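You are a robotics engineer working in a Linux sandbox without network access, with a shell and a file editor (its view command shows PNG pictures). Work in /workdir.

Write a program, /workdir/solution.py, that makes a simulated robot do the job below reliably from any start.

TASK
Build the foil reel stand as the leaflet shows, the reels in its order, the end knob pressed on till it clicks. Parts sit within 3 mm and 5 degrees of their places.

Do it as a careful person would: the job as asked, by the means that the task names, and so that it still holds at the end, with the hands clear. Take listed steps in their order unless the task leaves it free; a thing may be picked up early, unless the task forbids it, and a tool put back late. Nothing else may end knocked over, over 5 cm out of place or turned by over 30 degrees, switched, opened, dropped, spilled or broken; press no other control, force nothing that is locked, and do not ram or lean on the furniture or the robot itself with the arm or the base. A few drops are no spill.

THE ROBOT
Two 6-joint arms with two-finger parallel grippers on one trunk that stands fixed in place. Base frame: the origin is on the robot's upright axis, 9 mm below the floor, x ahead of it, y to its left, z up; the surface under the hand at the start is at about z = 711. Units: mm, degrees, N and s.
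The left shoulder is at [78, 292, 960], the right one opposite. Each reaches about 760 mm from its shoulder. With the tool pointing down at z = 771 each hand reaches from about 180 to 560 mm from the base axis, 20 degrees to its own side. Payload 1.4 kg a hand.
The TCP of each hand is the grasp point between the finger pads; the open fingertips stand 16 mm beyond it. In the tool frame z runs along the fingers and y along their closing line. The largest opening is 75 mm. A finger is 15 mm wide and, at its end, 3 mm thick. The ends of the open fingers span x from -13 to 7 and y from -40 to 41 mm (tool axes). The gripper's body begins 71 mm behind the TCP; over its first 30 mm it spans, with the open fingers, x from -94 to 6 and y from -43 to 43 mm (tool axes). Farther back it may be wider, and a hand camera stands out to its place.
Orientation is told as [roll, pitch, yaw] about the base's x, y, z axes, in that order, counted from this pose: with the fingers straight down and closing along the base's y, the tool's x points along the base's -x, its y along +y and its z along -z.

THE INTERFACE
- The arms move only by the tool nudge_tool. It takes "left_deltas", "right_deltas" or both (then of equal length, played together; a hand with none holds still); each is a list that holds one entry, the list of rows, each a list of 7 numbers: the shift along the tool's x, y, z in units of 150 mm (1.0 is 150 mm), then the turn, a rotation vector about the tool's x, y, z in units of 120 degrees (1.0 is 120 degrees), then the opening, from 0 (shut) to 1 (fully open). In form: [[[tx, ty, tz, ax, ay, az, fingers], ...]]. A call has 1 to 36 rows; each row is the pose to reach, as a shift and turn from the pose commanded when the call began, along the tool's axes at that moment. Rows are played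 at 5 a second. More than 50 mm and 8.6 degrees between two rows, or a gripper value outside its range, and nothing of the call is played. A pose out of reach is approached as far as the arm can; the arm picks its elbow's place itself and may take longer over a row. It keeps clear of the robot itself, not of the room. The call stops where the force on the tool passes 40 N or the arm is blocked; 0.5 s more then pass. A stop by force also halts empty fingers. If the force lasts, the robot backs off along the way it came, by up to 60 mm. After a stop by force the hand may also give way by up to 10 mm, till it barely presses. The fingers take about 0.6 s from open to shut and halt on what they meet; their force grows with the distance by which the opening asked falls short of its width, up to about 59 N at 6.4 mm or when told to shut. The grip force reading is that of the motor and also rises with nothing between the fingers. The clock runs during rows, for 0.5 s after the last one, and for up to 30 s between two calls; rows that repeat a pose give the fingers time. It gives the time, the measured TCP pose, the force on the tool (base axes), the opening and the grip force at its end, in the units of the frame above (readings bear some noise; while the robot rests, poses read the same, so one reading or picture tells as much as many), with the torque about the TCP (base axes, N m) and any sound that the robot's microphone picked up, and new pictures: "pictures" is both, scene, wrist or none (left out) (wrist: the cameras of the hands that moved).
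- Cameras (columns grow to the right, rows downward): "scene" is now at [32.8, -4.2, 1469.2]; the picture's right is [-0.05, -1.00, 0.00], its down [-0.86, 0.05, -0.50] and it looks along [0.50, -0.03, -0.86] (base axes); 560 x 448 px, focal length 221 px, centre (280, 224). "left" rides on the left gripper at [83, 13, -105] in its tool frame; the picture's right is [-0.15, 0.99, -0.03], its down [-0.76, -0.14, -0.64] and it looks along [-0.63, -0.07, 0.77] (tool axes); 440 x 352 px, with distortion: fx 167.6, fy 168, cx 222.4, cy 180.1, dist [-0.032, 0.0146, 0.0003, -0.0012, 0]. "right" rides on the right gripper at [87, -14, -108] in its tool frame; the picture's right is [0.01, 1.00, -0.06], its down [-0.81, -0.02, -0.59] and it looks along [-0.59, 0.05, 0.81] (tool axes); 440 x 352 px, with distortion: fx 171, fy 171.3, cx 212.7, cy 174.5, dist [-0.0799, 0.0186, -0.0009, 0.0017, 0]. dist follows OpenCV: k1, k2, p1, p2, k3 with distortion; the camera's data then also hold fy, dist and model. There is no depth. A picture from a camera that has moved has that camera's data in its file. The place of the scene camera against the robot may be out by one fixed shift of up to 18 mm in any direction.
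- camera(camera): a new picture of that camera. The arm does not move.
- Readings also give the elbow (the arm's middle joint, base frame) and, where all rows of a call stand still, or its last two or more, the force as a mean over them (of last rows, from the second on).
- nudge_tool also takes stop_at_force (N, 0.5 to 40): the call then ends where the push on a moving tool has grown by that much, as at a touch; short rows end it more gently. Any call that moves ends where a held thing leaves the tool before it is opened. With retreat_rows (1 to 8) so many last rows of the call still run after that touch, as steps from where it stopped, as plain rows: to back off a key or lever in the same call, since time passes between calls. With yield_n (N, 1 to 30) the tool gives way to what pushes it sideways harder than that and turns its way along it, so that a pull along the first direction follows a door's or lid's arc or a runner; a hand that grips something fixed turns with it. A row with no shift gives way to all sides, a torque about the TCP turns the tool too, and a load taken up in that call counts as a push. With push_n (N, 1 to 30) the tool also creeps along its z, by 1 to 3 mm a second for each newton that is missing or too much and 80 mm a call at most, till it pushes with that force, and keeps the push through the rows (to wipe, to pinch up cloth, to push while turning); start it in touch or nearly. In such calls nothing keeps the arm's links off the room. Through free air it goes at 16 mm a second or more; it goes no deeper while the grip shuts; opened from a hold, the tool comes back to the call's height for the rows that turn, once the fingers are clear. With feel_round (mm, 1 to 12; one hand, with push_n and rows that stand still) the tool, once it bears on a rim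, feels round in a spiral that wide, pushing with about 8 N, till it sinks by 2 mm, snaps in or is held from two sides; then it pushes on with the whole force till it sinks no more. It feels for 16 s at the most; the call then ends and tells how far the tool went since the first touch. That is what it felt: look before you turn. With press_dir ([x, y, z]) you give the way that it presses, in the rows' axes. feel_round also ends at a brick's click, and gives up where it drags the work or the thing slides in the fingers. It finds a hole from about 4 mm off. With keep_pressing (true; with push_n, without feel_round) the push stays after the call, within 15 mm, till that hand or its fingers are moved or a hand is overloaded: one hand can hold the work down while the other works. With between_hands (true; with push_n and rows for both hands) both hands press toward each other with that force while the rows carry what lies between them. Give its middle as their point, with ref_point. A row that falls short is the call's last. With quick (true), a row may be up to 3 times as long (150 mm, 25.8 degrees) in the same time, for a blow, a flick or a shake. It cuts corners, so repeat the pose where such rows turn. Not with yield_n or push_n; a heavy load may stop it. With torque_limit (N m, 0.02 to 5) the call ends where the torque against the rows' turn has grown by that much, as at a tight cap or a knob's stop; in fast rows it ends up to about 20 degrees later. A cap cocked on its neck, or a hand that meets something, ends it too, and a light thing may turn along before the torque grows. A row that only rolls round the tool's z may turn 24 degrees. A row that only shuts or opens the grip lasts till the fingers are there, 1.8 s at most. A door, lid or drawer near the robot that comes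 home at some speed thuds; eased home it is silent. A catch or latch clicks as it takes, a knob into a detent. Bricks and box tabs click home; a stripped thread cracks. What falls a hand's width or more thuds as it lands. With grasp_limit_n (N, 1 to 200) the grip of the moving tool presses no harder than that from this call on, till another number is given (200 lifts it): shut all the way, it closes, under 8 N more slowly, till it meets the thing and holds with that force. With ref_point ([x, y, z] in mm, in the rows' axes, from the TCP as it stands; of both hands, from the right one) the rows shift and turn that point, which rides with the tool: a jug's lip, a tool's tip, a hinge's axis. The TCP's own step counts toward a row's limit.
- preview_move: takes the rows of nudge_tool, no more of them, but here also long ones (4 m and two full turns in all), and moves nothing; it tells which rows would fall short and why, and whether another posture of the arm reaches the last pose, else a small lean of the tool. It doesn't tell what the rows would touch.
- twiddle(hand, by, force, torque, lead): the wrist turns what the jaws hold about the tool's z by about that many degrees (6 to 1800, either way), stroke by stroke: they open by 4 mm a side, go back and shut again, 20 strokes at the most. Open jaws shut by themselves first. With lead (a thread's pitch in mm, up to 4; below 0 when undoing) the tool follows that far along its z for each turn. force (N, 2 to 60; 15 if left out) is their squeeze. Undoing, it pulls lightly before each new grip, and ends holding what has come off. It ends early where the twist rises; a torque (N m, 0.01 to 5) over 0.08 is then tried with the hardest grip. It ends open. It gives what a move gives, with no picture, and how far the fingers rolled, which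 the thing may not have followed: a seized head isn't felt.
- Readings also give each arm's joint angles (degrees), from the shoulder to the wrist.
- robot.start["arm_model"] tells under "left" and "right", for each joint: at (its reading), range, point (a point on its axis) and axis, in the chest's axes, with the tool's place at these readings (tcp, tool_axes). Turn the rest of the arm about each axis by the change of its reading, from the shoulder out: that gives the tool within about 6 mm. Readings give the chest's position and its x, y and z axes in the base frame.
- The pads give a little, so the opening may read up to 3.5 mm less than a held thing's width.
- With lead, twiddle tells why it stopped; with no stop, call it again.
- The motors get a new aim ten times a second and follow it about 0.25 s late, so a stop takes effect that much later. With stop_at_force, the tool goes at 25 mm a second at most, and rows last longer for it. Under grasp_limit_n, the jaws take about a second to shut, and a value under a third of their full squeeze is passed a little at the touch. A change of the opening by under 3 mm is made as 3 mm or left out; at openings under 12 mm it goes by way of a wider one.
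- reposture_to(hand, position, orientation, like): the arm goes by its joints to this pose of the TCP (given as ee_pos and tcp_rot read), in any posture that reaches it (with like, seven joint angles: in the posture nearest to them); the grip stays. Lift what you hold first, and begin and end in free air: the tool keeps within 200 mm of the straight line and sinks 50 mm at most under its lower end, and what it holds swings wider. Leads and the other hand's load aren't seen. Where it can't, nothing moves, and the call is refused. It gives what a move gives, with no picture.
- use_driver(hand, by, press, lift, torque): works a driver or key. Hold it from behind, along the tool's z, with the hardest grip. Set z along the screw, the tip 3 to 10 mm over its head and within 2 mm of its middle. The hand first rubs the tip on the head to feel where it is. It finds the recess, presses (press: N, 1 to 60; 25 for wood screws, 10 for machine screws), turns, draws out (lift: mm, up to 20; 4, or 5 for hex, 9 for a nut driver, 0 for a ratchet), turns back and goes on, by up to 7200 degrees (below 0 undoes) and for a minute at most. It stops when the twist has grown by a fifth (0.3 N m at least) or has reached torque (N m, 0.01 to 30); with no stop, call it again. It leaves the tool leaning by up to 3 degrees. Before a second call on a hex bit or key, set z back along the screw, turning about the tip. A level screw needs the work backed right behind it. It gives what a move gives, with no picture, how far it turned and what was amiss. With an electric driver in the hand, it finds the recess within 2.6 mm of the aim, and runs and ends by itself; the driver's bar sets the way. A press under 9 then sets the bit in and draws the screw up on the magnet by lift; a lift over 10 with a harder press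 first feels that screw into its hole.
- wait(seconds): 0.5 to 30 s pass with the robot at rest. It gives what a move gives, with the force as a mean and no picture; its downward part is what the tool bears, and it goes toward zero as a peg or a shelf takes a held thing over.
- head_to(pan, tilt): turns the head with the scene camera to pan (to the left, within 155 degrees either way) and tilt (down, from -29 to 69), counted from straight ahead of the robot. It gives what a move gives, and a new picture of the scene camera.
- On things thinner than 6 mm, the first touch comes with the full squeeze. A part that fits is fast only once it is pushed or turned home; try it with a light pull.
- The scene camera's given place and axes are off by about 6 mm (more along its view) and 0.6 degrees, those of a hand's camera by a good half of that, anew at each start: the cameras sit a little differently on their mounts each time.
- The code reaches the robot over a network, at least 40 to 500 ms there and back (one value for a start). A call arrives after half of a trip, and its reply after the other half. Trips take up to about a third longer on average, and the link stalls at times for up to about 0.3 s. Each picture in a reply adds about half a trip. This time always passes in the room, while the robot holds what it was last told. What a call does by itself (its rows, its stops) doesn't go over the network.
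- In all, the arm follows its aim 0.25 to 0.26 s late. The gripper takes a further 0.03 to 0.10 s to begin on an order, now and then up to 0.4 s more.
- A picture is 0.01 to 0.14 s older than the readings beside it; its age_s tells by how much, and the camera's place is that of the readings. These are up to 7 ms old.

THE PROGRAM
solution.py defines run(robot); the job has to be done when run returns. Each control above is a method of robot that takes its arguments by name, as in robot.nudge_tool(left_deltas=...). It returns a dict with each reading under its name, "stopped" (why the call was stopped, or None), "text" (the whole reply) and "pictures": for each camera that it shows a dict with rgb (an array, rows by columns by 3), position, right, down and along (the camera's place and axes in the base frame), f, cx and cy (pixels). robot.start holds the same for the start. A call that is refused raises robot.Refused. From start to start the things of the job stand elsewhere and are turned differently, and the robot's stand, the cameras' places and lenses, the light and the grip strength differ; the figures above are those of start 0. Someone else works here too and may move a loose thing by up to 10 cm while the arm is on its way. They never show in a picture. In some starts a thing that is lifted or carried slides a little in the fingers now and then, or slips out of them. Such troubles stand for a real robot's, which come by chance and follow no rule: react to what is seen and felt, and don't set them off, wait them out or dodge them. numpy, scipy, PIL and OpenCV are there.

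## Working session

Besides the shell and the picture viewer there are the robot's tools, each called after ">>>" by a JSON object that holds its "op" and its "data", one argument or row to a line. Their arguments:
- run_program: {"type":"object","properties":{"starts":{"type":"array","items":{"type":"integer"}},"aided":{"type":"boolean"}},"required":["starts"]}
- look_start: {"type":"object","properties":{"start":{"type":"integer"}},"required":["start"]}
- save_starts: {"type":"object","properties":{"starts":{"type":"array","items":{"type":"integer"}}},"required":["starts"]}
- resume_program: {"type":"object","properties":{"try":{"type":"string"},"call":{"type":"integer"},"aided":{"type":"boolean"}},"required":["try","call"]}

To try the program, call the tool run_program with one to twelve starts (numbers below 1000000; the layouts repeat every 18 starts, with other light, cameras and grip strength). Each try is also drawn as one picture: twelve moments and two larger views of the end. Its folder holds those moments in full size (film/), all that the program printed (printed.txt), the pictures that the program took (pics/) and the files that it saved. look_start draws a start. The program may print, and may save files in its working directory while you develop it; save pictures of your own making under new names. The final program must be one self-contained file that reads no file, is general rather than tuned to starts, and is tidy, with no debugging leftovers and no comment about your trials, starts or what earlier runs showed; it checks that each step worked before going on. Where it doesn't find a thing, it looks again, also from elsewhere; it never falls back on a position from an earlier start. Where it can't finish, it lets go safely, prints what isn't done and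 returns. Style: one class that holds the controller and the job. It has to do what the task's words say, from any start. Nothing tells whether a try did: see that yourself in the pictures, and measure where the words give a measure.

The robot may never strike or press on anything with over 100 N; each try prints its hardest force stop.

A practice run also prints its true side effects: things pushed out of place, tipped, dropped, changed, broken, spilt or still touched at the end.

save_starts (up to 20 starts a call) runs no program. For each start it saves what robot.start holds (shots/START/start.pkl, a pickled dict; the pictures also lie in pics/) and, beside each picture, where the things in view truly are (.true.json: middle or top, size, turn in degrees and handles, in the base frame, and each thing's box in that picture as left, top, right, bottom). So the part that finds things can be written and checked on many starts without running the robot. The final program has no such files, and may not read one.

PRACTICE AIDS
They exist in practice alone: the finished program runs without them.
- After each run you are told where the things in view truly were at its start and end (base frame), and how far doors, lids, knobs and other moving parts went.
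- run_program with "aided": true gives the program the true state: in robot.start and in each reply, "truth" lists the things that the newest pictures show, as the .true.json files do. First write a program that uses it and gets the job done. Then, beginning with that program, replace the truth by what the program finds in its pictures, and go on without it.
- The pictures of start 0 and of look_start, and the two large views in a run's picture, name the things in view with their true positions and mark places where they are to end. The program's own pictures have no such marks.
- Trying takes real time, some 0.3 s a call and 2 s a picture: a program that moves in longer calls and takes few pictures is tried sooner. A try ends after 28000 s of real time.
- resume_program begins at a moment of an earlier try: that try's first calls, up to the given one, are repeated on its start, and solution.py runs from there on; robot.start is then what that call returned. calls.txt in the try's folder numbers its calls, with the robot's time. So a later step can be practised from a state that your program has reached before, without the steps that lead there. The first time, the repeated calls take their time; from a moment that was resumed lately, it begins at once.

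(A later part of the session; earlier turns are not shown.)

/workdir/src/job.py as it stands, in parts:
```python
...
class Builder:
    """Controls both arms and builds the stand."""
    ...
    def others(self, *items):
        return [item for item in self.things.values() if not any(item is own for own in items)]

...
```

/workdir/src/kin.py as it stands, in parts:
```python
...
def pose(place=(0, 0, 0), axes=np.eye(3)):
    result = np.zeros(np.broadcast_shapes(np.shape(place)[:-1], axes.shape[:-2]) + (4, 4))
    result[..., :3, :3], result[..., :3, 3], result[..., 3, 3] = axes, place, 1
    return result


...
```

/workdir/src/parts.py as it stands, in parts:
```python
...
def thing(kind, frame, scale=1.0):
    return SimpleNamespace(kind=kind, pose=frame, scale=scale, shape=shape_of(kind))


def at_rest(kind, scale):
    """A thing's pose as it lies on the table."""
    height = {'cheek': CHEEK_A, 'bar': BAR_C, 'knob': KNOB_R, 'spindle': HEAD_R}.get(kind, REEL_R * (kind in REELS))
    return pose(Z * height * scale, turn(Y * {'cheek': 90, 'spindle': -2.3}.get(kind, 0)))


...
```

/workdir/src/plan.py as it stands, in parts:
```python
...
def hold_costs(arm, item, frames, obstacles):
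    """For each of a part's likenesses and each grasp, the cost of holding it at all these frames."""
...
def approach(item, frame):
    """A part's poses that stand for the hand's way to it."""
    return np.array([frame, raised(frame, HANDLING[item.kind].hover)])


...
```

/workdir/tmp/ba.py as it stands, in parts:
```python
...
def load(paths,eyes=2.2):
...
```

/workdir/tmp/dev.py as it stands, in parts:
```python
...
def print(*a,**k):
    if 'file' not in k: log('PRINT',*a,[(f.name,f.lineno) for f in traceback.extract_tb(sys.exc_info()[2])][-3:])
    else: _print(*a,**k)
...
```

```bash
cd /workdir && cat src/parts.py src/find.py
```

```text
# Models of the parts at full size; a start's parts are these times one scale. In the stand's frame
# x runs from the knob to the spindle's head, z is up, and the green edge lies at -y.
BASE_A, BASE_B, BASE_TOP, STRIPE, STRIPE_LOW = 105.0, 55.0, 20.0, 49.0, 12.0
RAIL_TOP, RAIL_IN, RAIL_OUT, RAIL_END = 30.0, 16.0, 24.0, 64.0
POCKET_X, POCKET_A, POCKET_B, TENON_B = 73.5, 8.8, 20.8, 20.0
CHEEK_A, CHEEK_B, TENON, CHEEK_TOP, PEG_TOP, PEG_R, HOLE_Z, HOLE_R = 8.0, 28.0, 16.0, 78.0, 96.0, 4.0, 36.0, 6.9
REEL_R, REEL_HALF, CORE_R, BORE_R = 28.0, 15.0, 11.3, 7.5
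SHAFT, SHAFT_R, HEAD, HEAD_R, CONE = 180.0, 6.0, 24.0, 13.0, 8.0
KNOB_HALF, KNOB_R, SOCKET_R = 11.0, 13.0, 6.3
BAR_A, BAR_B, BAR_C, EYE_R = 92.0, 13.0, 9.0, 5.0
SHEET = pose((0, 0, 6), turn(X * 60))
COLOURS = {
    'cloth': (185, 185, 185), 'brown': (112, 82, 62), 'pocket': (42, 30, 20), 'green': (72, 136, 65), 'wood': (198, 176, 126),
    'hole': (80, 65, 42), 'yellow': (215, 196, 130), 'red': (110, 14, 28), 'copper': (130, 58, 18), 'dark': (54, 27, 15),
    'silver': (140, 141, 141), 'core': (130, 98, 66), 'blue': (50, 80, 144), 'socket': (18, 35, 70), 'black': (45, 46, 46),
    'steel': (161, 162, 162), 'hand': (65, 65, 66), 'paper': (222, 222, 205), 'ink': (72, 50, 36)}
MATERIALS = list(COLOURS)
REELS = ('red', 'copper', 'dark', 'silver')
ROUND = (*REELS, 'knob', 'spindle')


def solid(material, corners, lines=(), rings=(), tube=None, painted=False):
    """A convex body with the edges that show on it; a painted one only colours a surface."""
    corners = np.array(corners, float)
    planes = np.unique(ConvexHull(corners).equations.round(6), axis=0)
    return SimpleNamespace(material=MATERIALS.index(material), corners=corners, planes=planes, lines=list(lines), rings=list(rings),
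                           tube=tube, painted=painted, middle=corners.mean(0),
                           radius=norm(corners - corners.mean(0), axis=1).max())


def box(material, xs, ys, zs, painted=False, plain=False):
    corners = np.array([[x, y, z] for x in xs for y in ys for z in zs], float)
    pairs = [(a, b) for a in range(8) for b in range(a) if a ^ b in (1, 2, 4) and not (painted and (a & b & 1) == 0)]
    return solid(material, corners, [] if plain else [(corners[a], corners[b]) for a, b in pairs], painted=painted)


def circle(centre, axis, radius, count):
    first = unit(np.cross(axis, Y))
    angles = np.arange(count)[:, None] * 2 * np.pi / count
    return centre + radius * (np.cos(angles) * first + np.sin(angles) * np.cross(axis, first))


def rod(material, start, end, radius, end_radius=None, painted=False, rims=(0, 1)):
    ends, radii = np.array([start, end], float), (radius, end_radius or radius)
    axis = unit(ends[1] - ends[0])
    corners = np.vstack([circle(at, axis, r, 32 if radius > 20 else 20) for at, r in zip(ends, radii)])
    return solid(material, corners, rings=[(ends[k], axis, radii[k]) for k in rims], tube=None if painted else (ends, radii), painted=painted)


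def bore(material, half, radius, middle=(0, 0, 0), axis=X):
    return rod(material, middle - half * axis, middle + half * axis, radius, painted=True)


def shape_of(kind):
    if kind == 'base':
        shape = [box('brown', (-105, 105), (-BASE_B, BASE_B), (0, BASE_TOP)),
                 box('green', (-104.9, 104.9), (-BASE_B - 0.05, -STRIPE), (STRIPE_LOW, BASE_TOP + 0.05), True, True)]
        shape[1].lines = [(np.array([-104, -STRIPE, BASE_TOP]), np.array([104, -STRIPE, BASE_TOP]))]
        for s in (-1, 1):
            shape += [box('brown', (-RAIL_END, RAIL_END), (s * RAIL_IN, s * RAIL_OUT), (BASE_TOP, RAIL_TOP)),
                      box('pocket', (s * POCKET_X - POCKET_A, s * POCKET_X + POCKET_A), (-POCKET_B, POCKET_B), (19, BASE_TOP + 0.05), True)]
        return shape
    if kind == 'cheek':
        return [box('wood', (-CHEEK_A, CHEEK_A), (-CHEEK_B, CHEEK_B), (0, CHEEK_TOP)),
                box('wood', (-CHEEK_A, CHEEK_A), (-TENON_B, TENON_B), (2 - TENON, 0)),
                box('wood', (2 - CHEEK_A, CHEEK_A - 2), (2 - TENON_B, TENON_B - 2), (-TENON, 0)),
                rod('wood', Z * CHEEK_TOP, Z * (PEG_TOP - 3), PEG_R, rims=()),
                rod('wood', Z * (PEG_TOP - 3), Z * PEG_TOP, PEG_R, 2.0, rims=(1,)), bore('hole', CHEEK_A + 0.05, HOLE_R, Z * HOLE_Z)]
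    if kind in REELS:
        return [rod(kind, -X * REEL_HALF, X * REEL_HALF, REEL_R), bore('core', REEL_HALF + 0.05, CORE_R), bore('pocket', REEL_HALF + 0.1, BORE_R)]
    if kind == 'spindle':
        return [rod('steel', -X * (SHAFT - CONE), X * 0, SHAFT_R, rims=(1,)), rod('black', X * 0, X * HEAD, HEAD_R),
                rod('steel', -X * (SHAFT - CONE), -X * SHAFT, SHAFT_R, 2.4, rims=(1,))]
    if kind == 'knob':
        return [rod('blue', -X * KNOB_HALF, X * KNOB_HALF, KNOB_R), rod('socket', X * 0, X * (KNOB_HALF + 0.05), SOCKET_R, painted=True, rims=(1,))]
    if kind == 'bar':
        return [box('yellow', (-BAR_A, BAR_A), (-BAR_B, BAR_B), (-BAR_C, BAR_C))] + [bore('hole', BAR_C + 0.05, EYE_R, X * s * POCKET_X, Z) for s in (-1, 1)]
    if kind == 'leaflet':
        flat = [box('paper', (-215, 215), (0, 308), (-2, 0)), box('ink', (108, 200), (42, 90), (-1, 0.05), True)]
        return [solid(MATERIALS[body.material], carry(SHEET, body.corners), carry(SHEET, body.lines), painted=body.painted) for body in flat]
    if kind == 'trunk':
        return [box('hand', (-70, 165), (-415, 415), (845, 895))]
    if kind == 'cheek rack':
        return [box('black', (-60, 60), (-35, 35), (0, 20))]
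    if kind == 'reel rack':
        return [box('black', (-134, 134), (-26, 26), (0, 4))] + [box('black', (-134, 134), (s * 18, s * 26), (4, 12.5)) for s in (-1, 1)]
    if kind == 'knob rack':
        return [box('black', (-16, 16), (-16.5, 16.5), (0, 3))] + [box('black', (-16, 16), (s * 9.5, s * 16.5), (3, 8.5)) for s in (-1, 1)]
    return [box('black', (-197, 12), (-16, 16), (0, 4))] + [
        box('black', (x - 6, x + 6), (s * 6.5, s * 16), (4, 21)) for x in (-117, -33) for s in (-1, 1)]


def finger_shape(gap, side):
    """One finger in the tool's frame: its pointed end, its middle and its root."""
    def corners(*rows):
        return np.array([[x, side * (gap / 2 + y), z] for z, near, far, thick in rows for x in (near, far) for y in (0, thick)])

    tip, pad, neck, root, heel = (16, 5, -3, 3.2), (-13, 8, -26, 6.5), (-40, 10, -49, 15.5), (-55, 12, -92, 23), (-68, 12, -92, 23)
    return [solid('hand', corners(tip, pad)), solid('hand', corners(pad, neck)), solid('hand', corners(neck, root, heel))]


def hand_shape(gap):
    return finger_shape(gap, 1) + finger_shape(gap, -1) + [
        box('hand', (-94, 3), (-43, 43), (-95, -71), plain=True), box('hand', (-45, 11), (-gap / 2 - 22, 38 - gap / 2), (-76, -63), plain=True),
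        solid('hand', rod('hand', (-44, 0, -95), (-44, 0, -200), 31).corners)]


def thing(kind, frame, scale=1.0):
    return SimpleNamespace(kind=kind, pose=frame, scale=scale, shape=shape_of(kind))


def at_rest(kind, scale):
    """A thing's pose as it lies on the table."""
    height = {'cheek': CHEEK_A, 'bar': BAR_C, 'knob': KNOB_R, 'spindle': HEAD_R}.get(kind, REEL_R * (kind in REELS))
    return pose(Z * height * scale, turn(Y * {'cheek': 90, 'spindle': -2.3}.get(kind, 0)))


def placed(item):
    """The matrix that takes a model's points to the table's frame."""
    return item.pose @ np.diag([item.scale] * 3 + [1.0])


def cast(items, origin, directions):
    """For each unit ray: the distance to the first surface, its material, and the number of its thing."""
    distance = origin[2] / np.maximum(-directions[:, 2], 1e-6)
    material, owner = np.zeros(len(directions), int), np.full(len(directions), -1)
    for number, item in enumerate(items):
        start, along = carry(inverse(item.pose), origin) / item.scale, directions @ item.pose[:3, :3]
        for body in item.shape:
            offset = body.middle - start
            near = np.nonzero(offset @ offset - (along @ offset) ** 2 < body.radius ** 2)[0]
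            if len(near) == 0:
                continue
            rate = along[near] @ body.planes[:, :3].T
            reach = -item.scale * (body.planes[:, :3] @ start + body.planes[:, 3]) / np.where(rate == 0, 1e-12, rate)
            enter, leave = np.where(rate < 0, reach, -np.inf).max(1), np.where(rate >= 0, reach, np.inf).min(1)
            hit = (enter < leave) & (enter > 0) & (enter < distance[near])
            distance[near[hit]], material[near[hit]], owner[near[hit]] = enter[hit], body.material, number
    return distance, material, owner


def edge_points(item, eye, spacing):
    """Points on a thing's edges and outlines as seen from eye, with the edges' directions."""
    eye = carry(inverse(item.pose), eye) / item.scale
    points, tangents = [], []
    for body in item.shape:
        lines = list(body.lines)
        if body.tube:
            ends, radii = body.tube
            axis = unit(ends[1] - ends[0])
            across = np.cross(axis, eye - ends[0])
            away = norm(across)
            cosine = (radii[0] + (radii[1] - radii[0]) * ((eye - ends[0]) @ axis) / norm(ends[1] - ends[0])) / max(away, 1e-6)
            if abs(cosine) < 0.95:
                outward = [cosine * np.cross(across, axis) / away + s * np.sqrt(1 - cosine ** 2) * across / away for s in (-1, 1)]
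                lines += [(ends[0] + radii[0] * out, ends[1] + radii[1] * out) for out in outward]
        for start, end in lines:
            count = max(1, int(norm(end - start) / spacing))
            points.append(start + (np.arange(count)[:, None] + 0.5) / count * (end - start))
            tangents.append(np.tile(unit(end - start), (count, 1)))
        for centre, axis, radius in body.rings:
            points.append(circle(centre, axis, radius, max(8, int(8 * radius / spacing))))
            tangents.append(np.cross(axis, points[-1] - centre) / radius)
    return carry(placed(item), np.vstack(points)), np.vstack(tangents) @ item.pose[:3, :3].T



# Finding things: the colours of all views are laid on level planes and matched with a thing's footprint.
# A footprint lists patches: materials, height, middle, half size and weight.
LOG_OPPONENT = np.array([[0.333, 0.333, 0.333], [0.707, -0.707, 0], [0.408, 0.408, -0.816]], np.float32)
CELL = 3.0
GRID = np.stack(np.meshgrid(np.arange(100, 1060, CELL), np.arange(-760, 680, CELL), indexing='ij'), -1)
RACK_SLOTS = (-93, -31, 31, 93)


def stands_out(materials, height, half, middle=(0, 0), weight=1.0):
    return [(materials, height, middle, half, weight), (materials, height, middle, np.add(half, 20), -0.8 * weight)]


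def printed(material, places, weight):
    return [(material, z, (x, y), (8, 4), weight) for x, y, z in carry(SHEET, np.c_[places, np.zeros(len(places))])]


FOOTPRINTS = {
    'base': stands_out('brown', 15, (98, 50)) + [('green', 17, (0, -51), (95, 4), 0.5)],
    'bar': stands_out('yellow', 12, (87, 11)),
    'knob rack': stands_out('blue', 17, (10, 10)),
    'spindle': stands_out('black', 15, (10, 10), (12, 0), 0.7) + stands_out('steel', 10, (85, 4), (-90, 0)),
    'cheek rack': stands_out('black', 8, (56, 32), weight=0.4) + [
        patch for x in (-34, 34) for z in (40, 85) for patch in stands_out('wood', z, (6, 24), (x, 0), 0.2)],
    'reel rack': stands_out('black', 5, (128, 24), weight=0.8) + [
        patch for x in RACK_SLOTS for patch in stands_out('red copper dark', 42, (11, 20), (x, 0), 0.35)],
    'spindle rack': stands_out('black', 3, (100, 15), (-90, 0), 2.0) + [('black', 22, (12, 0), (10, 10), 0.3), ('steel', 22, (-88, 0), (80, 4), 0.15)],
    'leaflet': printed('blue', [(-169, 62), (-118, 128)], 0.2) + printed('ink', [(-154, 195), (30, 50), (154, 83), (154, 50)], 0.1) + printed(
        'paper', [(-160, 160), (154, 160), (50, 115), (154, 115), (50, 20), (154, 20)], 0.05)}


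def likeness(view, material):
    """How well each pixel's colour suits a material, from 0 to 1."""
    if material not in view.likeness:
        wanted = LOG_OPPONENT @ np.log(np.array(COLOURS[material]) + 15.0)
        hue, tint = unit(wanted[1:]), norm(wanted[1:])
        scales = np.array([0.25 + 0.3 * tint, 0.05 + 0.22 * tint, 0.03 + 0.15 * tint])
        axes = np.array([[1, 0, 0], [0, hue[0], hue[1]], [0, -hue[1], hue[0]]]) / scales[:, None]
        apart = (((np.log(view.even + 15) @ LOG_OPPONENT.T - wanted) @ axes.T) ** 2).sum(2)
        view.likeness[material] = (1 / (1 + (apart / 7) ** 3)).astype(np.float32)
    return view.likeness[material]


def unhidden(view, items):
    """The pixels in which none of these things shows."""
    pixels = pixel_grid(view, 4)
    owner = cast(items, view.pose[:3, 3], unit(rays(view, pixels)) @ view.pose[:3, :3].T)[2].reshape(pixels.shape[:2])
    return cv2.resize((owner < 0).astype(np.float32), None, fx=4, fy=4)


def search(views, footprint, known, allowed, count=1):
    """The best places on the table for a footprint, with their scores, leaving out what known things hide."""
    masks = [unhidden(view, known + view.hands) for view in views]
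    levels = {}
    for materials, height in {patch[:2] for patch in footprint}:
        total, weights = 0, 0.5
        for view, mask in zip(views, masks):
            pixels = project(view, np.dstack([GRID, np.full(GRID.shape[:2], height)]))
            weight = sample(mask, pixels) * in_picture(view, pixels) * (1 if view.state else 3)
            total = total + weight * sample(np.max([likeness(view, name) for name in materials.split()], 0), pixels)
            weights = weights + weight
        levels[materials, height] = np.square(total / weights).astype(np.float32)
    reach = CELL * (1 + max(norm(np.abs(middle) + half) for _, _, middle, half, _ in footprint) // CELL)
    around = np.stack(np.meshgrid(*[np.arange(-reach, reach + 1, CELL)] * 2, indexing='ij'), -1)
    lopsided = np.sum([patch[2] for patch in footprint], 0).any()
    yaws, scores = np.arange(0, 360 if lopsided else 180, 5 if reach > 60 else 90), []
    for yaw in yaws:
        local, kernels = around @ turn(Z * yaw)[:2, :2], dict.fromkeys(levels, 0)
        for materials, height, middle, half, weight in footprint:
            inside = np.clip((half - np.abs(local - middle)) / CELL + 0.5, 0, 1).prod(2)
            kernels[materials, height] += weight * inside / inside.sum()
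        scores.append(allowed * sum(cv2.filter2D(levels[key], -1, kernel, borderType=cv2.BORDER_CONSTANT) for key, kernel in kernels.items()))
    scores, found = np.array(scores), []
    for _ in range(count):
        k, i, j = np.unravel_index(scores.argmax(), scores.shape)
        found.append((scores[k, i, j], pose(np.r_[GRID[i, j], 0], turn(Z * yaws[k]))))
        scores[np.cos(np.radians(yaws - yaws[k])) > 0.8, max(i - 8, 0):i + 9, max(j - 8, 0):j + 9] = 0
    return found


def table_depth(marks, items=()):
    """How far each cell of the grid lies inside the part of the table that these spots and things mark out."""
    inner = marks[[len(near) > 3 for near in cKDTree(marks).query_ball_point(marks, 36)]]
    feet = [carry(placed(item), item.shape[0].corners) for item in items]
    sides = ConvexHull(np.vstack([inner] + [corners[corners[:, 2] < 12, :2] for corners in feet])).equations
    return -(GRID @ sides[:, :2].T + sides[:, 2]).max(2)


def name_reels(colours):
    """Which reel has which of these four colours, and how well their differences bear that out (1 at best)."""
    models = np.array([COLOURS[name] for name in REELS]) @ OPPONENT.T
    order = list(max(permutations(range(4)), key=lambda order: (colours @ OPPONENT.T * models[list(order)]).sum()))
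    first, second = np.triu_indices(4, 1)
    seen, wanted = (colours[first] - colours[second]) @ OPPONENT.T, models[order][first] - models[order][second]
    return [REELS[k] for k in order], ((seen * wanted).sum(1) / (wanted ** 2).sum(1)).min()


def colour_at(views, points):
    """The colour that most views from above show at these points."""
    views = [view for view in views if unit(view.pose[:3, 3] - points[0])[2] > 0.6]
    pixels = [project(view, points) for view in views]
    return np.median(np.vstack([PALETTE[0]] + [sample(view.even, at)[in_picture(view, at)] for view, at in zip(views, pixels)]), 0)


def socket_score(views, frame):
    """How much darker than its rim the middle of a knob's face is, beyond what shade explains."""
    points, score = carry(frame, np.vstack([X * KNOB_HALF, circle(X * KNOB_HALF, X, 9.5, 8)])), 0.0
    for view in views:
        pixels, facing = project(view, points), unit(view.pose[:3, 3] - points[0]) @ frame[:3, 0]
        if facing > 0.25 and in_picture(view, pixels).all() and sample(likeness(view, 'blue'), pixels[1:]).mean() > 0.4:
            light = sample(view.even, pixels).mean(1) + 5
            score += facing * (0.85 - light[0] / np.median(light[1:]))
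    return score


def face_socket(views, knob):
    knob.pose = max(knob.pose @ turned(Z, [0, 180]), key=lambda frame: socket_score(views, frame))


def group_of(kind, frame, scale, views):
    """The things, by name, that a footprint at this place stands for."""
    if not kind.endswith('rack'):
        return {kind: thing(kind, frame @ at_rest(kind, scale), scale)}
    members = {kind: (kind, 0, 0)}
    if kind == 'knob rack':
        members['knob'] = ('knob', 0, 17.3 * scale)
    if kind == 'cheek rack':
        members.update({f'cheek {k + 1}': ('cheek', x * scale, 4 + TENON * scale) for k, x in enumerate((-35, 35))})
    if kind == 'spindle rack':
        members['spindle'] = ('spindle', 0, 21.2 * scale)
    if kind == 'reel rack':
        names, _ = name_reels(np.array([colour_at(views, carry(frame, [(x, y, z) for y, z in ((-20, 54), (-10, 61), (0, 62), (10, 61), (20, 54))])) for x in RACK_SLOTS]))
        members.update({name: (name, x, 34.6 * scale) for name, x in zip(names, RACK_SLOTS)})
    return {name: thing(sort, frame @ pose((x, 0, z)), scale) for name, (sort, x, z) in members.items()}


def find_group(views, kind, known, allowed, scale):
    """The things of this kind that the views bear out best, or an empty dict."""
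    best, found = 0.0, {}
    small = kind == 'knob rack'
    places = search(views, FOOTPRINTS[kind], known, allowed, 3 if kind.endswith('rack') and not small else 1)
    for (score, frame), yaw in product(places, range(0, 180, 30) if small else [0]):
        group = group_of(kind, frame @ turned(Z, yaw), scale, views)
        items = list(group.values())
        fit_things(views, items, known, spread_of(7, 7, 0, 0, 0, 12 if small else 3), 3 if kind in ('base', 'leaflet') else 1e-3)
        parts = [item for item in items if not item.kind.endswith('rack')]
        fits = [fit_things(views, [item], known + [other for other in items if other is not item],
                           spread_of(1.5, 1.5, 0.5 * (len(items) > 1), 0, 0, 1.5)) for item in parts]
        borne = score * sum(fit.share ** 2 * fit.count for fit in fits)
        if score > 0.15 and min(fit.share for fit in fits) > 0.5 and borne > best:
            best, found = borne, group
    if 'knob' in found:
        face_socket(views, found['knob'])
    return found


def alike(item, other):
    """Whether two things have much the same colour."""
    return norm(PALETTE[item.shape[0].material] - PALETTE[other.shape[0].material]) < 90


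def colour_score(view, item, known):
    """A function that tells how well points suit a part by their colour in a view; hidden ones suit it middlingly."""
    eye, pixels = view.pose[:3, 3], pixel_grid(view, 2)
    distance = np.float32(cast(known + view.hands, eye, unit(rays(view, pixels)) @ view.pose[:3, :3].T)[0].reshape(pixels.shape[:2]))
    suits = blur(likeness(view, MATERIALS[item.shape[0].material]), 0.8) * (0.3 + 0.7 * unhidden(view, [other for other in known if alike(other, item)]))

    def score(points):
        at = project(view, points)
        in_sight = in_picture(view, at) & (sample(distance, at / 2) > norm(points - eye, axis=-1) - 4)
        return np.where(in_sight, sample(suits, at), 0.3)
    return score


def find_loose(views, item, known, place):
    """Looks for a part near a place, however it lies there; tells whether it was found."""
    middle, random = item.shape[0].middle * item.scale, np.random.default_rng(0)
    points, scores = 0.95 * (part_balls(item, 14)[:, :3] - middle), [colour_score(view, item, known) for view in views]

    def merit(frames):
        return sum(score(carry(frames.reshape(-1, 4, 4), points)).mean(1) for score in scores).reshape(frames.shape[:-2])

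    frames = pose(place * [1, 1, 0] + random.uniform((-25, -25, 8), (25, 25, 55), (6000, 3)), Rotation.from_quat(random.normal(size=(6000, 4))).as_matrix())
    frames = frames[np.argsort(-merit(frames))[:24]]
    for step in np.geomspace(7, 0.5, 16):
        tries = moved(frames[:, None], random.normal(size=(24, 50, 6)) * step * (1, 1, 1, 2, 2, 2) * (np.arange(50) > 0)[:, None])
        frames = tries[np.arange(24), merit(tries).argmax(1)]
    best, found = 0, item.pose
    for frame in frames[np.argsort(-merit(frames))[:8]]:
        item.pose = frame @ pose(-middle)
        fit = fit_things(views, [item], known, spread_of(3, 3, 3, 5, 5, 5))
        if fit.share > 0.55 and fit.share ** 2 * fit.count > max(best, 20):
            best, found = fit.share ** 2 * fit.count, item.pose
    item.pose = max(found @ turned(X, range(0, 360, 1 if item.kind in ROUND else 180 if item.kind == 'bar' else 360)), key=lambda frame: frame[2, 2])
    if best and item.kind == 'knob':
        face_socket(views, item)
    return best > 0


def read_order(views, leaflet, others):
    """The reels' order in the leaflet's third and seventh picture, and how clear it is."""
    readings = []
    for height, view in product((215.0, 79.0), views):
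        places = [(31.5 + 12.2 * k, height - 2.8 * k, 0.5) for k in range(4)] + [(80, height + 28, 0.5)]
        pixels = project(view, carry(placed(leaflet) @ SHEET, places))
        free = cv2.erode(unhidden(view, others + view.hands), np.ones((9, 9)))
        if in_picture(view, pixels, 2).all() and (sample(free, pixels) > 0.9).all():
            colours = sample(blur(view.rgb, max(0.3, norm(pixels[1] - pixels[0]) / 8)), pixels)
            readings.append(200 * colours[:4] / (colours[4] + 1))
    return name_reels(np.median(readings or np.zeros((1, 4, 3)), 0))


def gauge_reel(view, frame, scale, others):
    """How far along its axis a reel lies from this pose, by the two edges of its rim; None if that is hidden."""
    eye, xs = view.pose[:3, 3], np.arange(-27, 27.1, 0.25)
    outward = unit(carry(inverse(frame), eye) * [0, 1, 1]) @ turn(np.outer(np.arange(-50, 51, 5), X))
    points = carry(frame, scale * (xs[:, None, None] * X + REEL_R * outward))
    pixels, lines = project(view, points), (points - eye)[np.abs(xs) < 8].reshape(-1, 3)
    if not in_picture(view, pixels, 1).all() or (cast(others + view.hands, eye, unit(lines))[0] < norm(lines, axis=1) - 8).mean() > 0.25:
        return None
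    colours = np.sqrt(sample(view.even, pixels)) @ OPPONENT.T
    steps = np.pad(np.median(norm(colours[4:] - colours[:-4], axis=2), 1), 2)
    shifts = xs[np.abs(xs) < 11]
    edges, inside = (np.interp([shifts - half, shifts + half], xs, steps) for half in (REEL_HALF, REEL_HALF - 2.5))
    return scale * shifts[(edges / (inside + 3 * np.median(steps))).prod(0).argmax()]
```

```bash
cd /workdir && cat lib.py py; cat src/kin.py; grep "== CK" runs/044_start9[0135]/log.txt | grep recover
```

```text
import pickle,json,glob,os,sys,time
for f in os.environ.get('PARTS','kin cam dots parts fit find leaf plan job').split():
    p=f'/workdir/src/{f}.py'
    if os.path.exists(p): exec(compile(open(p).read(),p,'exec'))
np.set_printoptions(precision=2,suppress=True,linewidth=170)
def save(n,im): cv2.imwrite('/workdir/tmp/'+n+'.png',np.clip(im,0,255).astype(np.uint8)[...,::-1] if im.ndim==3 else np.clip(im,0,255).astype(np.uint8))
def ortho(v,F,a,b,ra,rb,off=(0,0,0),sc=4,grid=10):
    A,B=np.meshgrid(np.arange(ra[0],ra[1],1/sc),np.arange(rb[0],rb[1],1/sc))
    P=carry(F,A[...,None]*a+B[...,None]*b+np.array(off)); im=np.ascontiguousarray(np.clip(sample(v.rgb.astype(np.float32),project(v,P))*1.4,0,255).astype(np.uint8))
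    for x in range(int(np.ceil(ra[0]/grid))*grid,ra[1],grid):
        for y in range(int(np.ceil(rb[0]/grid))*grid,rb[1],grid): cv2.circle(im,(int((x-ra[0])*sc),int((y-rb[0])*sc)),2 if x%50==0 and y%50==0 else 1,(255,0,0) if x==0 or y==0 else (0,255,255),-1)
    return im
def tile(ims,cols):
    H=max(i.shape[0] for i in ims);W=max(i.shape[1] for i in ims)
    ims=[cv2.copyMakeBorder(i,0,H-i.shape[0],0,W-i.shape[1],0) for i in ims]
    while len(ims)%cols: ims.append(np.zeros_like(ims[0]))
    return np.vstack([np.hstack(ims[i:i+cols]) for i in range(0,len(ims),cols)])
def draw(v,items,sc=3,crop=None,rot=True,allv=False):
    im=cv2.resize(np.clip(v.rgb,0,255).astype(np.uint8),None,fx=sc,fy=sc,interpolation=cv2.INTER_CUBIC); eye=v.pose[:3,3]; PP=[]
    for it in items:
        if not any(b.lines or b.rings for b in it.shape): continue
        P,_=edge_points(it,eye,max(1,1.5*np.linalg.norm(it.pose[:3,3]-eye)/v.focal[0])); d,_,_=cast(items+getattr(v,'hands',[]),eye,unit(P-eye))
        p=project(v,P[allv|(d>np.linalg.norm(P-eye,axis=1)-2)]); p=p[in_picture(v,p)]; PP.append(p)
        for x,y in ((p+.5)*sc).astype(int): im[y,x]=(0,255,255)
    if crop and len(PP[0]):
        c=((PP[0].min(0)+PP[0].max(0))/2*sc).astype(int); c=np.clip(c,crop//2,np.array(im.shape[1::-1])-crop//2); im=im[c[1]-crop//2:c[1]+crop//2,c[0]-crop//2:c[0]+crop//2]
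    return np.ascontiguousarray(im[::-1,::-1]) if rot and v.size[0]==440 else im
def survey_of(s):
    B=pickle.load(open(sorted(glob.glob(f'runs/*_start{s}/survey.pkl'))[-1],'rb'))
    for a in B['arms'].values(): a.errors=np.delete(a.errors,range(12,18))
    for v in [B['scene']]+B['views']:
        v.rgb=v.rgb.astype(np.float32); v.hands=[]; balance(v); v.state=getattr(v,'state',None)
        if v.state: v.hands=[SimpleNamespace(kind='hand',pose=v.pose@inverse(moved(v.state.eye,B['arms'][v.state.hand].errors[18:24])),scale=1,shape=hand_shape(75))]
    return SimpleNamespace(**B)
def truth_of(s):
    T={}
    for f in glob.glob(f'/workdir/shots/{s}/pics/*.true.json'):
        d=json.load(open(f))
        for t in (d if isinstance(d,list) else d['things']): T[t['name']]=t
    return T
def replay(run):
    d=sorted(glob.glob('/workdir/runs/*'+run))[-1]; f=d+'/sv.pkl'
    if not os.path.exists(f):
        rec=pickle.load(open(d+'/rec.pkl','rb')); b=Builder.__new__(Builder); pics=[p for p in sorted(glob.glob(d+'/pics/*.png')) if '000_' not in p]
        cks=sorted(glob.glob(d+'/ck_*.pkl'),key=lambda p:int(p.split('ck_')[1][:-4])); vars(b).update(pickle.load(open(cks[0],'rb'))); b.surveys=0
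        ns=[int(l.split()[0]) for l in open(d+'/calls.txt') if 'camera' in l or 'head_to' in l]
        def pic(**o):
            k=ns.pop(0)
            p=pics.pop(0); n,c=os.path.basename(p)[:-4].split('_'); j=json.load(open(p[:-3]+'json')); j['rgb']=cv2.imread(p)[...,::-1]; r=[x for x in rec if x['n']<k][-1]
            for h,a in b.arms.items(): a.q=r[h][1]; a.gap=75
            return {'pictures':{c:j}}
        b.robot=SimpleNamespace(camera=pic,head_to=pic); b.glide=b.reposture=lambda *a:0
        V=b.survey()
        for v in V: v.rgb=v.rgb.astype(np.uint8); del v.even,v.opponent
        pickle.dump((V,b.marks,b.things),open(f,'wb'))
    b=Builder.__new__(Builder); V,b.marks,b.things=pickle.load(open(f,'rb')); b.depth=table_depth(b.marks); b.scale=.98
    for v in V: v.rgb=v.rgb.astype(np.float32); balance(v)
    return b,V
#!/bin/bash
cd /workdir; OPENBLAS_NUM_THREADS=1 PYTHONPATH=/workdir:$PYTHONPATH exec python3 "$@"
from itertools import permutations, product
from types import SimpleNamespace

import cv2
import numpy as np
from scipy.spatial import ConvexHull, cKDTree
from scipy.spatial.transform import Rotation

SIDE = {'left': 1.0, 'right': -1.0}
X, Y, Z = np.eye(3)
DOWN = np.diag([-1.0, 1.0, -1.0])
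norm, inverse = np.linalg.norm, np.linalg.inv


# Geometry. Poses are 4 x 4 matrices; most of these functions also take stacks of their arguments.
def unit(v):
    return v / np.maximum(norm(v, axis=-1, keepdims=True), 1e-12)


def skew(v):
    result = np.zeros(v.shape + (3,))
    result[..., 2, 1], result[..., 0, 2], result[..., 1, 0] = v[..., 0], v[..., 1], v[..., 2]
    return result - np.swapaxes(result, -1, -2)


def turn(vector):
    """Rotation matrix of a rotation vector in degrees."""
    vector = np.radians(np.asarray(vector, float))
    angle, cross = norm(vector, axis=-1)[..., None, None], skew(unit(vector))
    return np.eye(3) + np.sin(angle) * cross + (1 - np.cos(angle)) * cross @ cross


def turn_of(matrix):
    """Rotation vector, in degrees, of a rotation matrix or a pose."""
    return Rotation.from_matrix(matrix[..., :3, :3]).as_rotvec(degrees=True)


def pose(place=(0, 0, 0), axes=np.eye(3)):
    result = np.zeros(np.broadcast_shapes(np.shape(place)[:-1], axes.shape[:-2]) + (4, 4))
    result[..., :3, :3], result[..., :3, 3], result[..., 3, 3] = axes, place, 1
    return result


def turned(axis, angles):
    return pose(axes=turn(np.multiply.outer(angles, axis)))


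def carry(frame, points):
    points = np.asarray(points, float)
    place = frame[..., :3, 3]
    return points @ np.swapaxes(frame[..., :3, :3], -1, -2) + (place if points.ndim == 1 else place[..., None, :])


def moved(frame, change):
    """A frame after a shift (mm) and a turn about its own origin (degrees), both in world axes."""
    return pose(frame[..., :3, 3] + change[..., :3], turn(change[..., 3:]) @ frame[..., :3, :3])


def change_to(frame, goal):
    return np.concatenate([goal[..., :3, 3] - frame[..., :3, 3], turn_of(goal @ inverse(frame))], -1)


def lever(arm):
    """Carries a shift and turn over to a point that lies this far off."""
    result = np.eye(6)
    result[:3, 3:] = -np.radians(skew(np.asarray(arm, float)))
    return result


def tool_axes(roll, pitch, yaw):
    return turn(Z * yaw) @ turn(Y * pitch) @ turn(X * roll) @ DOWN


# The arm: six joints, the fixed third reading left out.
SHOULDER_Z = 960.0
WRIST_TO_TCP = np.array([44.0, 0.0, 166.3])
LOW = np.array([-148.0, -88, 22, -88, 2, -118])
HIGH = np.array([173.0, 118, 175, 88, 178, 118])


def chain(hand, q):
    """Joint points, joint axes and the tool's pose at the joint angles q."""
    side = SIDE[hand]
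    axes = np.array([-side * Z, Y, Y, Y, side * X, side * Z])
    links = ([20.0, 0, 0], [0, 0, 264.0], [245.0, 0, 60], [0, 0, -74.0], [0.0, 0, 0], DOWN @ WRIST_TO_TCP)
    turns = turn((q - np.array([0, 0, 90, 90, 90, 0]))[..., None] * axes)
    place, rot = np.zeros(q.shape[:-1] + (3,)) + [60, 300 * side, SHOULDER_Z], np.eye(3)
    points, directions = [], []
    for k, link in enumerate(links):
        rot = rot @ turns[..., k, :, :]
        points.append(place)
        directions.append(rot @ axes[k])
        place = place + rot @ link
    return np.stack(points, -2), np.stack(directions, -2), pose(place, rot @ DOWN)


def forward(hand, q):
    return chain(hand, q)[2]


def jacobian(hand, q):
    """Shift of the TCP (mm) and turn of the tool (degrees) for each degree of each joint."""
    points, axes, tool = chain(hand, q)
    return np.vstack([np.radians(np.cross(axes, tool[:3, 3] - points)).T, axes.T])


def joints_for(hand, tool):
    """Joint angles that give this tool pose; where the arm is too short, the elbow's is out of its range."""
    side = SIDE[hand]
    x, y, z = np.moveaxis(carry(tool, -WRIST_TO_TCP) - [60.0, 300 * side, SHOULDER_Z], -1, 0)
    azimuth, m = np.arctan2(y, x), tool[..., :3, :3] * np.diag(DOWN)
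    cos, sin = np.cos(azimuth)[..., None], np.sin(azimuth)[..., None]
    ahead, aside = cos * m[..., 0, :] + sin * m[..., 1, :], cos * m[..., 1, :] - sin * m[..., 0, :]
    pitch, lean = np.arctan2(ahead[..., 2], m[..., 2, 2]), -np.arcsin(np.clip(aside[..., 2], -1, 1))
    out, up = np.hypot(x, y) - 20 + 74 * np.sin(pitch), z + 74 * np.cos(pitch)
    span, upper, fore = np.hypot(out, up), 264.0, np.hypot(245, 60)
    shoulder = np.arctan2(out, up) - np.arccos(np.clip((span ** 2 + upper ** 2 - fore ** 2) / (2 * span * upper), -1, 1))
    elbow = np.arccos(np.clip((span ** 2 - upper ** 2 - fore ** 2) / (2 * upper * fore), -1, 1)) + np.arctan2(60, 245)
    return np.degrees(np.stack([-side * azimuth, shoulder, elbow, pitch + np.pi - shoulder - elbow, np.pi / 2 + side * lean,
                                side * np.arctan2(aside[..., 0], aside[..., 1])], -1))
runs/044_start90/log.txt: == CK 48 recover t 113.6
runs/044_start90/log.txt: == CK 62 recover t 145.9
runs/044_start90/log.txt: == CK 63 recover t 154.2
runs/044_start90/log.txt: == CK 63 recover t 154.2
runs/044_start90/log.txt: == CK 63 recover t 154.2
runs/044_start91/log.txt: == CK 76 recover t 156.2
runs/044_start91/log.txt: == CK 93 recover t 199.8
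runs/044_start91/log.txt: == CK 94 recover t 207.5
runs/044_start91/log.txt: == CK 94 recover t 207.5
runs/044_start91/log.txt: == CK 94 recover t 207.5
runs/044_start93/log.txt: == CK 65 recover t 145.8
runs/044_start93/log.txt: == CK 81 recover t 189.5
runs/044_start93/log.txt: == CK 82 recover t 195.4
runs/044_start93/log.txt: == CK 82 recover t 195.4
runs/044_start93/log.txt: == CK 82 recover t 195.4
runs/044_start95/log.txt: == CK 47 recover t 119.5
runs/044_start95/log.txt: == CK 58 recover t 147.2
runs/044_start95/log.txt: == CK 59 recover t 155.3
runs/044_start95/log.txt: == CK 59 recover t 155.3
runs/044_start95/log.txt: == CK 59 recover t 155.3
```

```bash
cd /workdir && cat > tmp/d1.py <<'E'
from lib import *
np.set_printoptions(precision=1,linewidth=200)
for run,n in ((90,63),(91,94),(93,82),(95,59)):
    b=Builder.__new__(Builder); vars(b).update(pickle.load(open(f'runs/044_start{run}/ck_{n}.pkl','rb')))
    name,frames=b.steps[len(b.stand)-1]; item=b.things[name]; F=b.stand[0].pose@frames
    print(run,name,item.pose[:3,3],'peg dir',item.pose[:3,2],'x',item.pose[:3,0])
    rest=thing('cheek',at_rest('cheek',item.scale),item.scale)
    for arm in b.arms.values():
        print(arm.hand,'pick',hold_costs(arm,item,approach(item,item.pose),b.others()).min(0)[11:])
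        print(arm.hand,'put ',hold_costs(arm,item,F,b.others()).min(0)[11:])
    print('none pick',hold_costs(None,item,approach(item,item.pose),b.others()).min(0)[11:])
    print('none rest',hold_costs(None,rest,approach(rest,rest.pose),[]).min(0)[11:])
    print('none put ',hold_costs(None,item,F,b.others()).min(0)[11:])
E
./py tmp/d1.py
```

```text
90 cheek 1 [584.7  58.6  22.2] peg dir [-0.1 -1.   0. ] x [-0.6  0.1 -0.8]
left pick [inf inf inf inf inf inf inf inf inf inf inf inf inf inf inf]
left put  [1.1 0.7 inf inf inf 1.2 inf inf inf inf inf inf inf inf inf]
right pick [inf inf inf inf inf inf inf inf inf inf inf inf inf inf inf]
right put  [0.1 0.2 inf inf inf 0.3 0.8 inf inf inf inf inf inf inf inf]
none pick [inf inf inf inf inf inf inf inf inf inf inf inf inf inf inf]
none rest [0.9 1.  1.  0.5 0.7 1.1 1.1 1.1 0.7 0.9 1.3 1.4 1.4 0.9 1.1]
none put  [0.  0.  inf inf inf 0.2 0.6 inf inf inf inf inf inf inf inf]
91 cheek 2 [568.5 -74.   27. ] peg dir [-1.   0.1 -0. ] x [0.1 1.  0. ]
left pick [inf inf inf inf inf inf inf inf inf inf inf inf inf inf inf]
left put  [0.1 0.1 inf inf inf 0.2 inf inf inf inf inf inf inf inf inf]
right pick [inf inf inf inf inf inf inf inf inf inf inf inf inf inf inf]
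right put  [inf inf inf inf inf inf inf inf inf inf inf inf inf inf inf]
none pick [inf inf inf inf inf inf inf inf inf inf inf inf inf inf inf]
none rest [1.3 1.4 1.4 0.7 1.1 1.5 1.6 1.5 0.9 1.2 1.7 1.8 1.8 1.1 1.5]
none put  [0.  0.  inf inf inf 0.2 inf inf inf inf inf inf inf inf inf]
93 cheek 2 [574.6 349.2  30.5] peg dir [-0.9 -0.5  0.1] x [ 0.5 -0.9 -0.1]
left pick [inf inf inf inf inf inf inf inf inf inf inf inf inf inf inf]
left put  [0.5 1.  inf inf inf 0.7 2.2 inf inf inf inf inf inf inf inf]
right pick [inf inf inf inf inf inf inf inf inf inf inf inf inf inf inf]
right put  [inf inf inf inf inf inf inf inf inf inf inf inf inf inf inf]
none pick [inf inf inf inf inf inf inf inf inf inf inf inf inf inf inf]
none rest [1.  1.  1.  0.5 0.8 1.1 1.2 1.1 0.7 0.9 1.4 1.4 1.4 0.9 1.2]
none put  [0.  0.  inf inf inf 0.2 1.3 inf inf inf inf inf inf inf inf]
95 cheek 1 [668.6 -82.   27.1] peg dir [-0.9  0.3 -0. ] x [-0.3 -0.9 -0. ]
left pick [inf inf inf inf inf inf inf inf inf inf inf inf inf inf inf]
left put  [inf  4. inf inf inf inf inf inf inf inf inf inf inf inf inf]
right pick [inf inf inf inf inf inf inf inf inf inf inf inf inf inf inf]
right put  [0.1 0.2 0.4 inf inf 0.3 0.6 2.5 inf inf 1.1 inf inf inf inf]
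none pick [inf inf inf inf inf inf inf inf inf inf inf inf inf inf inf]
none rest [1.2 1.3 1.2 0.6 1.  1.3 1.4 1.4 0.8 1.1 1.6 1.7 1.6 1.  1.4]
none put  [0.  0.  0.  inf inf 0.2 0.4 2.1 inf inf 1.  inf inf inf inf]
```

View /workdir/runs/044_start90/film.png

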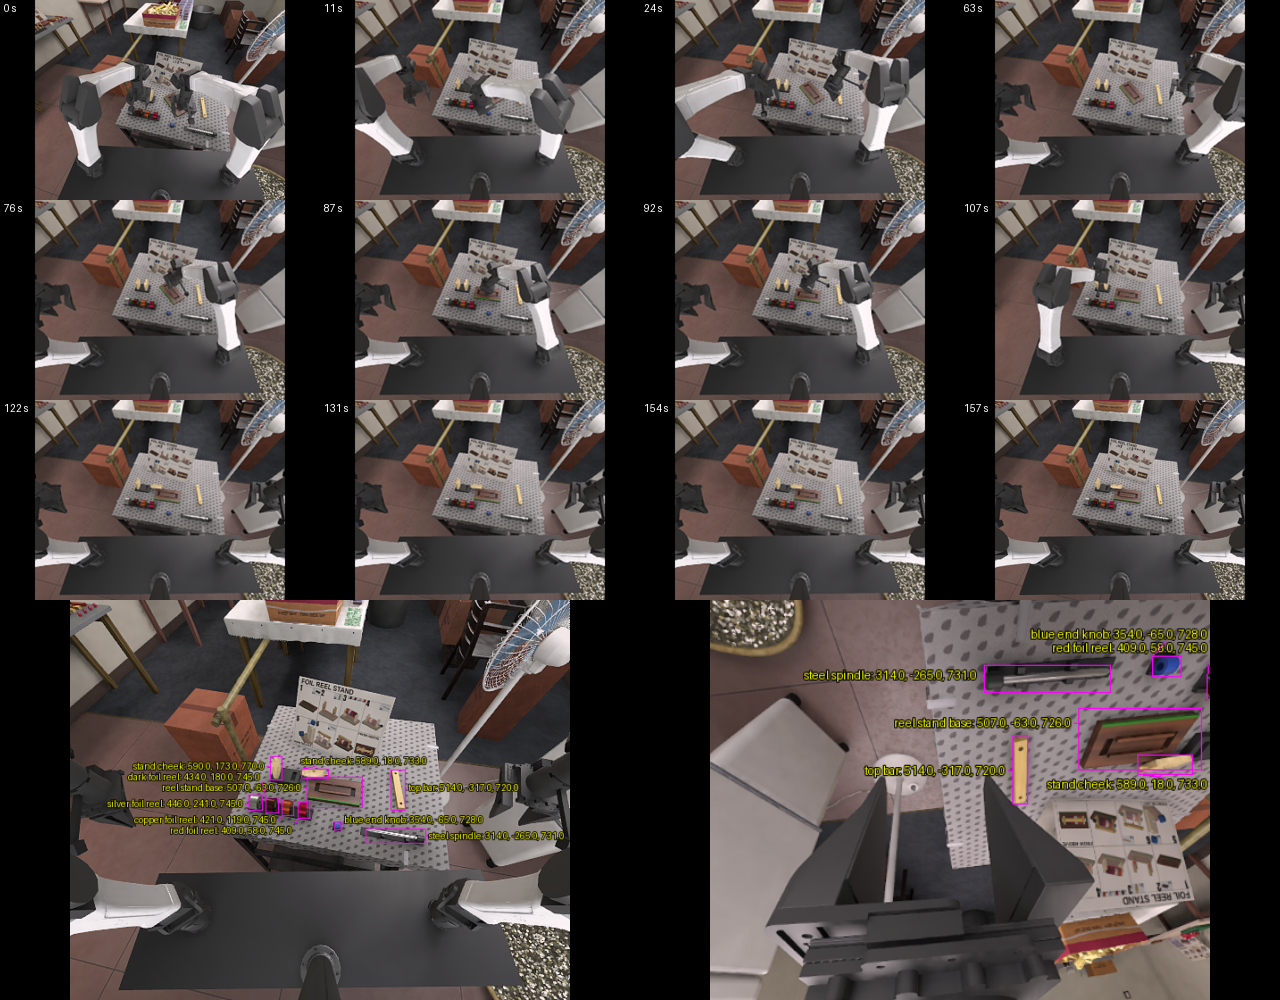

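```bash
cd /workdir && for d in runs/03[0-9]_* runs/04[0-3]_*; do grep -HE "left the tool|SLID|not where" $d/log.txt | sed 's/runs\///; s/\/log.txt//; s/  */ /g; s/stopped in row//; s/; the commanded.*//' | cut -c1-110; done | head -70; ls -d runs/03[0-9]_* runs/04[0-3]_* | wc -l
```

```text
032_start27: EXC [('set_base', 1636), ('shift', 1612), ('fetch', 1418), ('grasp', 1406)] Trouble('the base is 
036_start38: 58 SLID cheek [ 3.6 -1.1 -1.5 -0.5 -0.2 0.2]
036_start38: 72 SLID cheek [-5.1 -0.7 -4.6 0. 0.8 -1. ]
036_start38: 91 SLID cheek [ 4.5 -0.9 0.5 -0.6 -0.6 0. ]
036_start38: 145 SLID copper [ 0.3 4.3 0.6 -0.1 0. 0.3]
036_start38: 379 SLID bar [ 0. -2.9 2. -0.6 0.1 -0.2]
036_start42: 117 SLID dark [ 0.3 0.3 -0.2 4. -1.5 -0.3]
036_start42: 261 SLID spindle [-0.2 4.2 -0.7 -0.5 0.2 -1.9]
036_start43: 46 SLID cheek [ 3.8 -2.4 -0.4 -0.1 -0.5 0.5]
036_start43: 115 SLID red [ 1.1 2.7 2.3 0.2 -0.1 0.2]
036_start43: 248 SLID knob [-1.6 -2.2 2.7 1.1 -0.4 0.2]
036_start46: 54 SLID base [-0.3 -0.9 -3.7 -0.3 0.1 -0. ]
036_start46: 65 SLID cheek [ 2.3 -0.9 -3.6 -0.2 -0.5 0.2]
036_start46: 85 SLID cheek [ 5.4 2.2 -13.9 -0.7 -3.3 -0.8]
036_start47: PRINT Trouble: the silver is not where it was [('set_part', 1824), ('set_reel', 1612), ('add_to_s
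036_start52: 134 SLID silver [ 0.4 0.8 2.9 1.9 -0.3 0.4]
036_start53: PRINT Trouble: the base is not where it was [('fetch', 1515), ('pinch', 1484), ('refit_stand', 14
037_start54: 71 SLID cheek [ 1.8 0. -4.5 -0.3 -0.2 -0. ]
037_start54: 434 SLID bar [ 0.8 3.3 2.1 0.8 -0.2 -0.2]
037_start56: 77 SLID cheek [ 4.2 -0. -8.1 -0.5 -0. -0.3]
037_start56: 95 SLID red [-0.6 -3.5 0.3 -0.6 0. -0.1]
037_start56: 117 SLID dark [-0.1 1.1 -1.6 4.2 -0.1 -0.1]
037_start59: 71 SLID cheek [ 4.1 -1.2 1.9 -0.6 -1.6 -0.5]
037_start62: 52 SLID cheek [ 4.6 0.1 2.5 -0.2 -0.2 0.2]
037_start62: 71 SLID cheek [ 4.3 -0.9 2.9 0.2 0.4 0.1]
037_start63: !! 35 nudge_tool  4 (left hand): the held thing left the tool
037_start63: PRINT Trouble: the base is not where it was [('play', 1242), ('read', 1949), ('read', 1225)]
037_start63: 65 SLID cheek [ 3. -0.5 1.5 -0.5 -1.4 0.7]
037_start63: 102 SLID copper [ 0.3 -1.5 -3.7 -1.4 -0. -0.4]
037_start63: 146 SLID red [ 1. 3. -3.4 3.4 -0. 0.8]
037_start64: 35 SLID base [-0.8 0.1 -5. 1.8 1.1 -0.2]
037_start64: 115 SLID dark [ 1.1 0.4 -3.6 -1.5 0.3 -0.1]
037_start64: 230 SLID spindle [ 1.1 0.4 0. -3.5 0.6 -0.2]
037_start65: 139 SLID silver [-0.1 0.8 -0.8 -3.8 -1.4 0. ]
037_start67: 58 SLID cheek [ 3.2 -0.4 1.4 -0. -0.9 0.2]
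037_start67: 79 SLID cheek [ 3. -1.3 2.4 -0.1 0.2 -0.1]
037_start68: PRINT Trouble: the base is not where it was [('set_part', 1862), ('set_spindle', 1681), ('refit_s
040_start60: 66 SLID cheek [ 2.8 -0.9 2.2 0.5 -0.2 -0.1]
040_start60: 83 SLID red [ 0.6 -1.5 -1.7 -2.5 0.9 -1.2]
040_start61: 67 SLID cheek [ 4.1 -2.4 1. -0.4 -0.3 0. ]
040_start61: PRINT Trouble: the bar is not where it was [('set_bar', 1762), ('fetch', 1526), ('pinch', 1497)]
040_start69: !! 33 nudge_tool  5 (right hand): the held thing left the tool
040_start69: PRINT Trouble: the base is not where it was [('play', 1242), ('read', 1944), ('read', 1225)]
040_start69: !! 58 nudge_tool  5 (right hand): the held thing left the tool
040_start69: PRINT Trouble: the base is not where it was [('play', 1242), ('read', 1944), ('read', 1225)]
040_start69: PRINT Trouble: the base is not where it was [('fetch', 1526), ('pinch', 1495), ('refit_stand', 14
040_start69: 79 SLID base [ 0.1 0.8 -5.9 1. 0.1 0.4]
040_start71: 52 SLID cheek [ 3.8 0.1 1.3 -0. -0.5 0.1]
040_start72: 93 SLID cheek [ -9.1 7.2 -25.3 3. 4.1 -4. ]
040_start72: 98 SLID cheek [ 3.7 -3.3 -19.4 0.1 -0.3 0.7]
040_start72: PRINT Trouble: the cheek is not where it was [('set_part', 1857), ('set_cheek', 1612), ('add_to_s
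040_start80: 50 SLID cheek [ 1.6 -1.4 -6.5 0. 1.4 0. ]
040_start80: 69 SLID cheek [ 3.3 -1. 2.2 -0.5 -1.1 -0.2]
040_start80: 126 SLID red [-0.3 3.5 0.5 -0.3 0. 0.2]
040_start82: PRINT Trouble: the base is not where it was [('pinch_in_stand', 1509), ('pinch', 1495), ('refit_s
040_start85: 115 SLID red [-1.2 -3.6 0.7 -0.3 0.1 -0.2]
043_start72: 54 SLID cheek [ -1.4 -2.4 -16.8 1.3 4.5 -1.2]
55grep: runs/041_start82/log.txt: No such file or directory
grep: runs/042_start82/log.txt: No such file or directory
```

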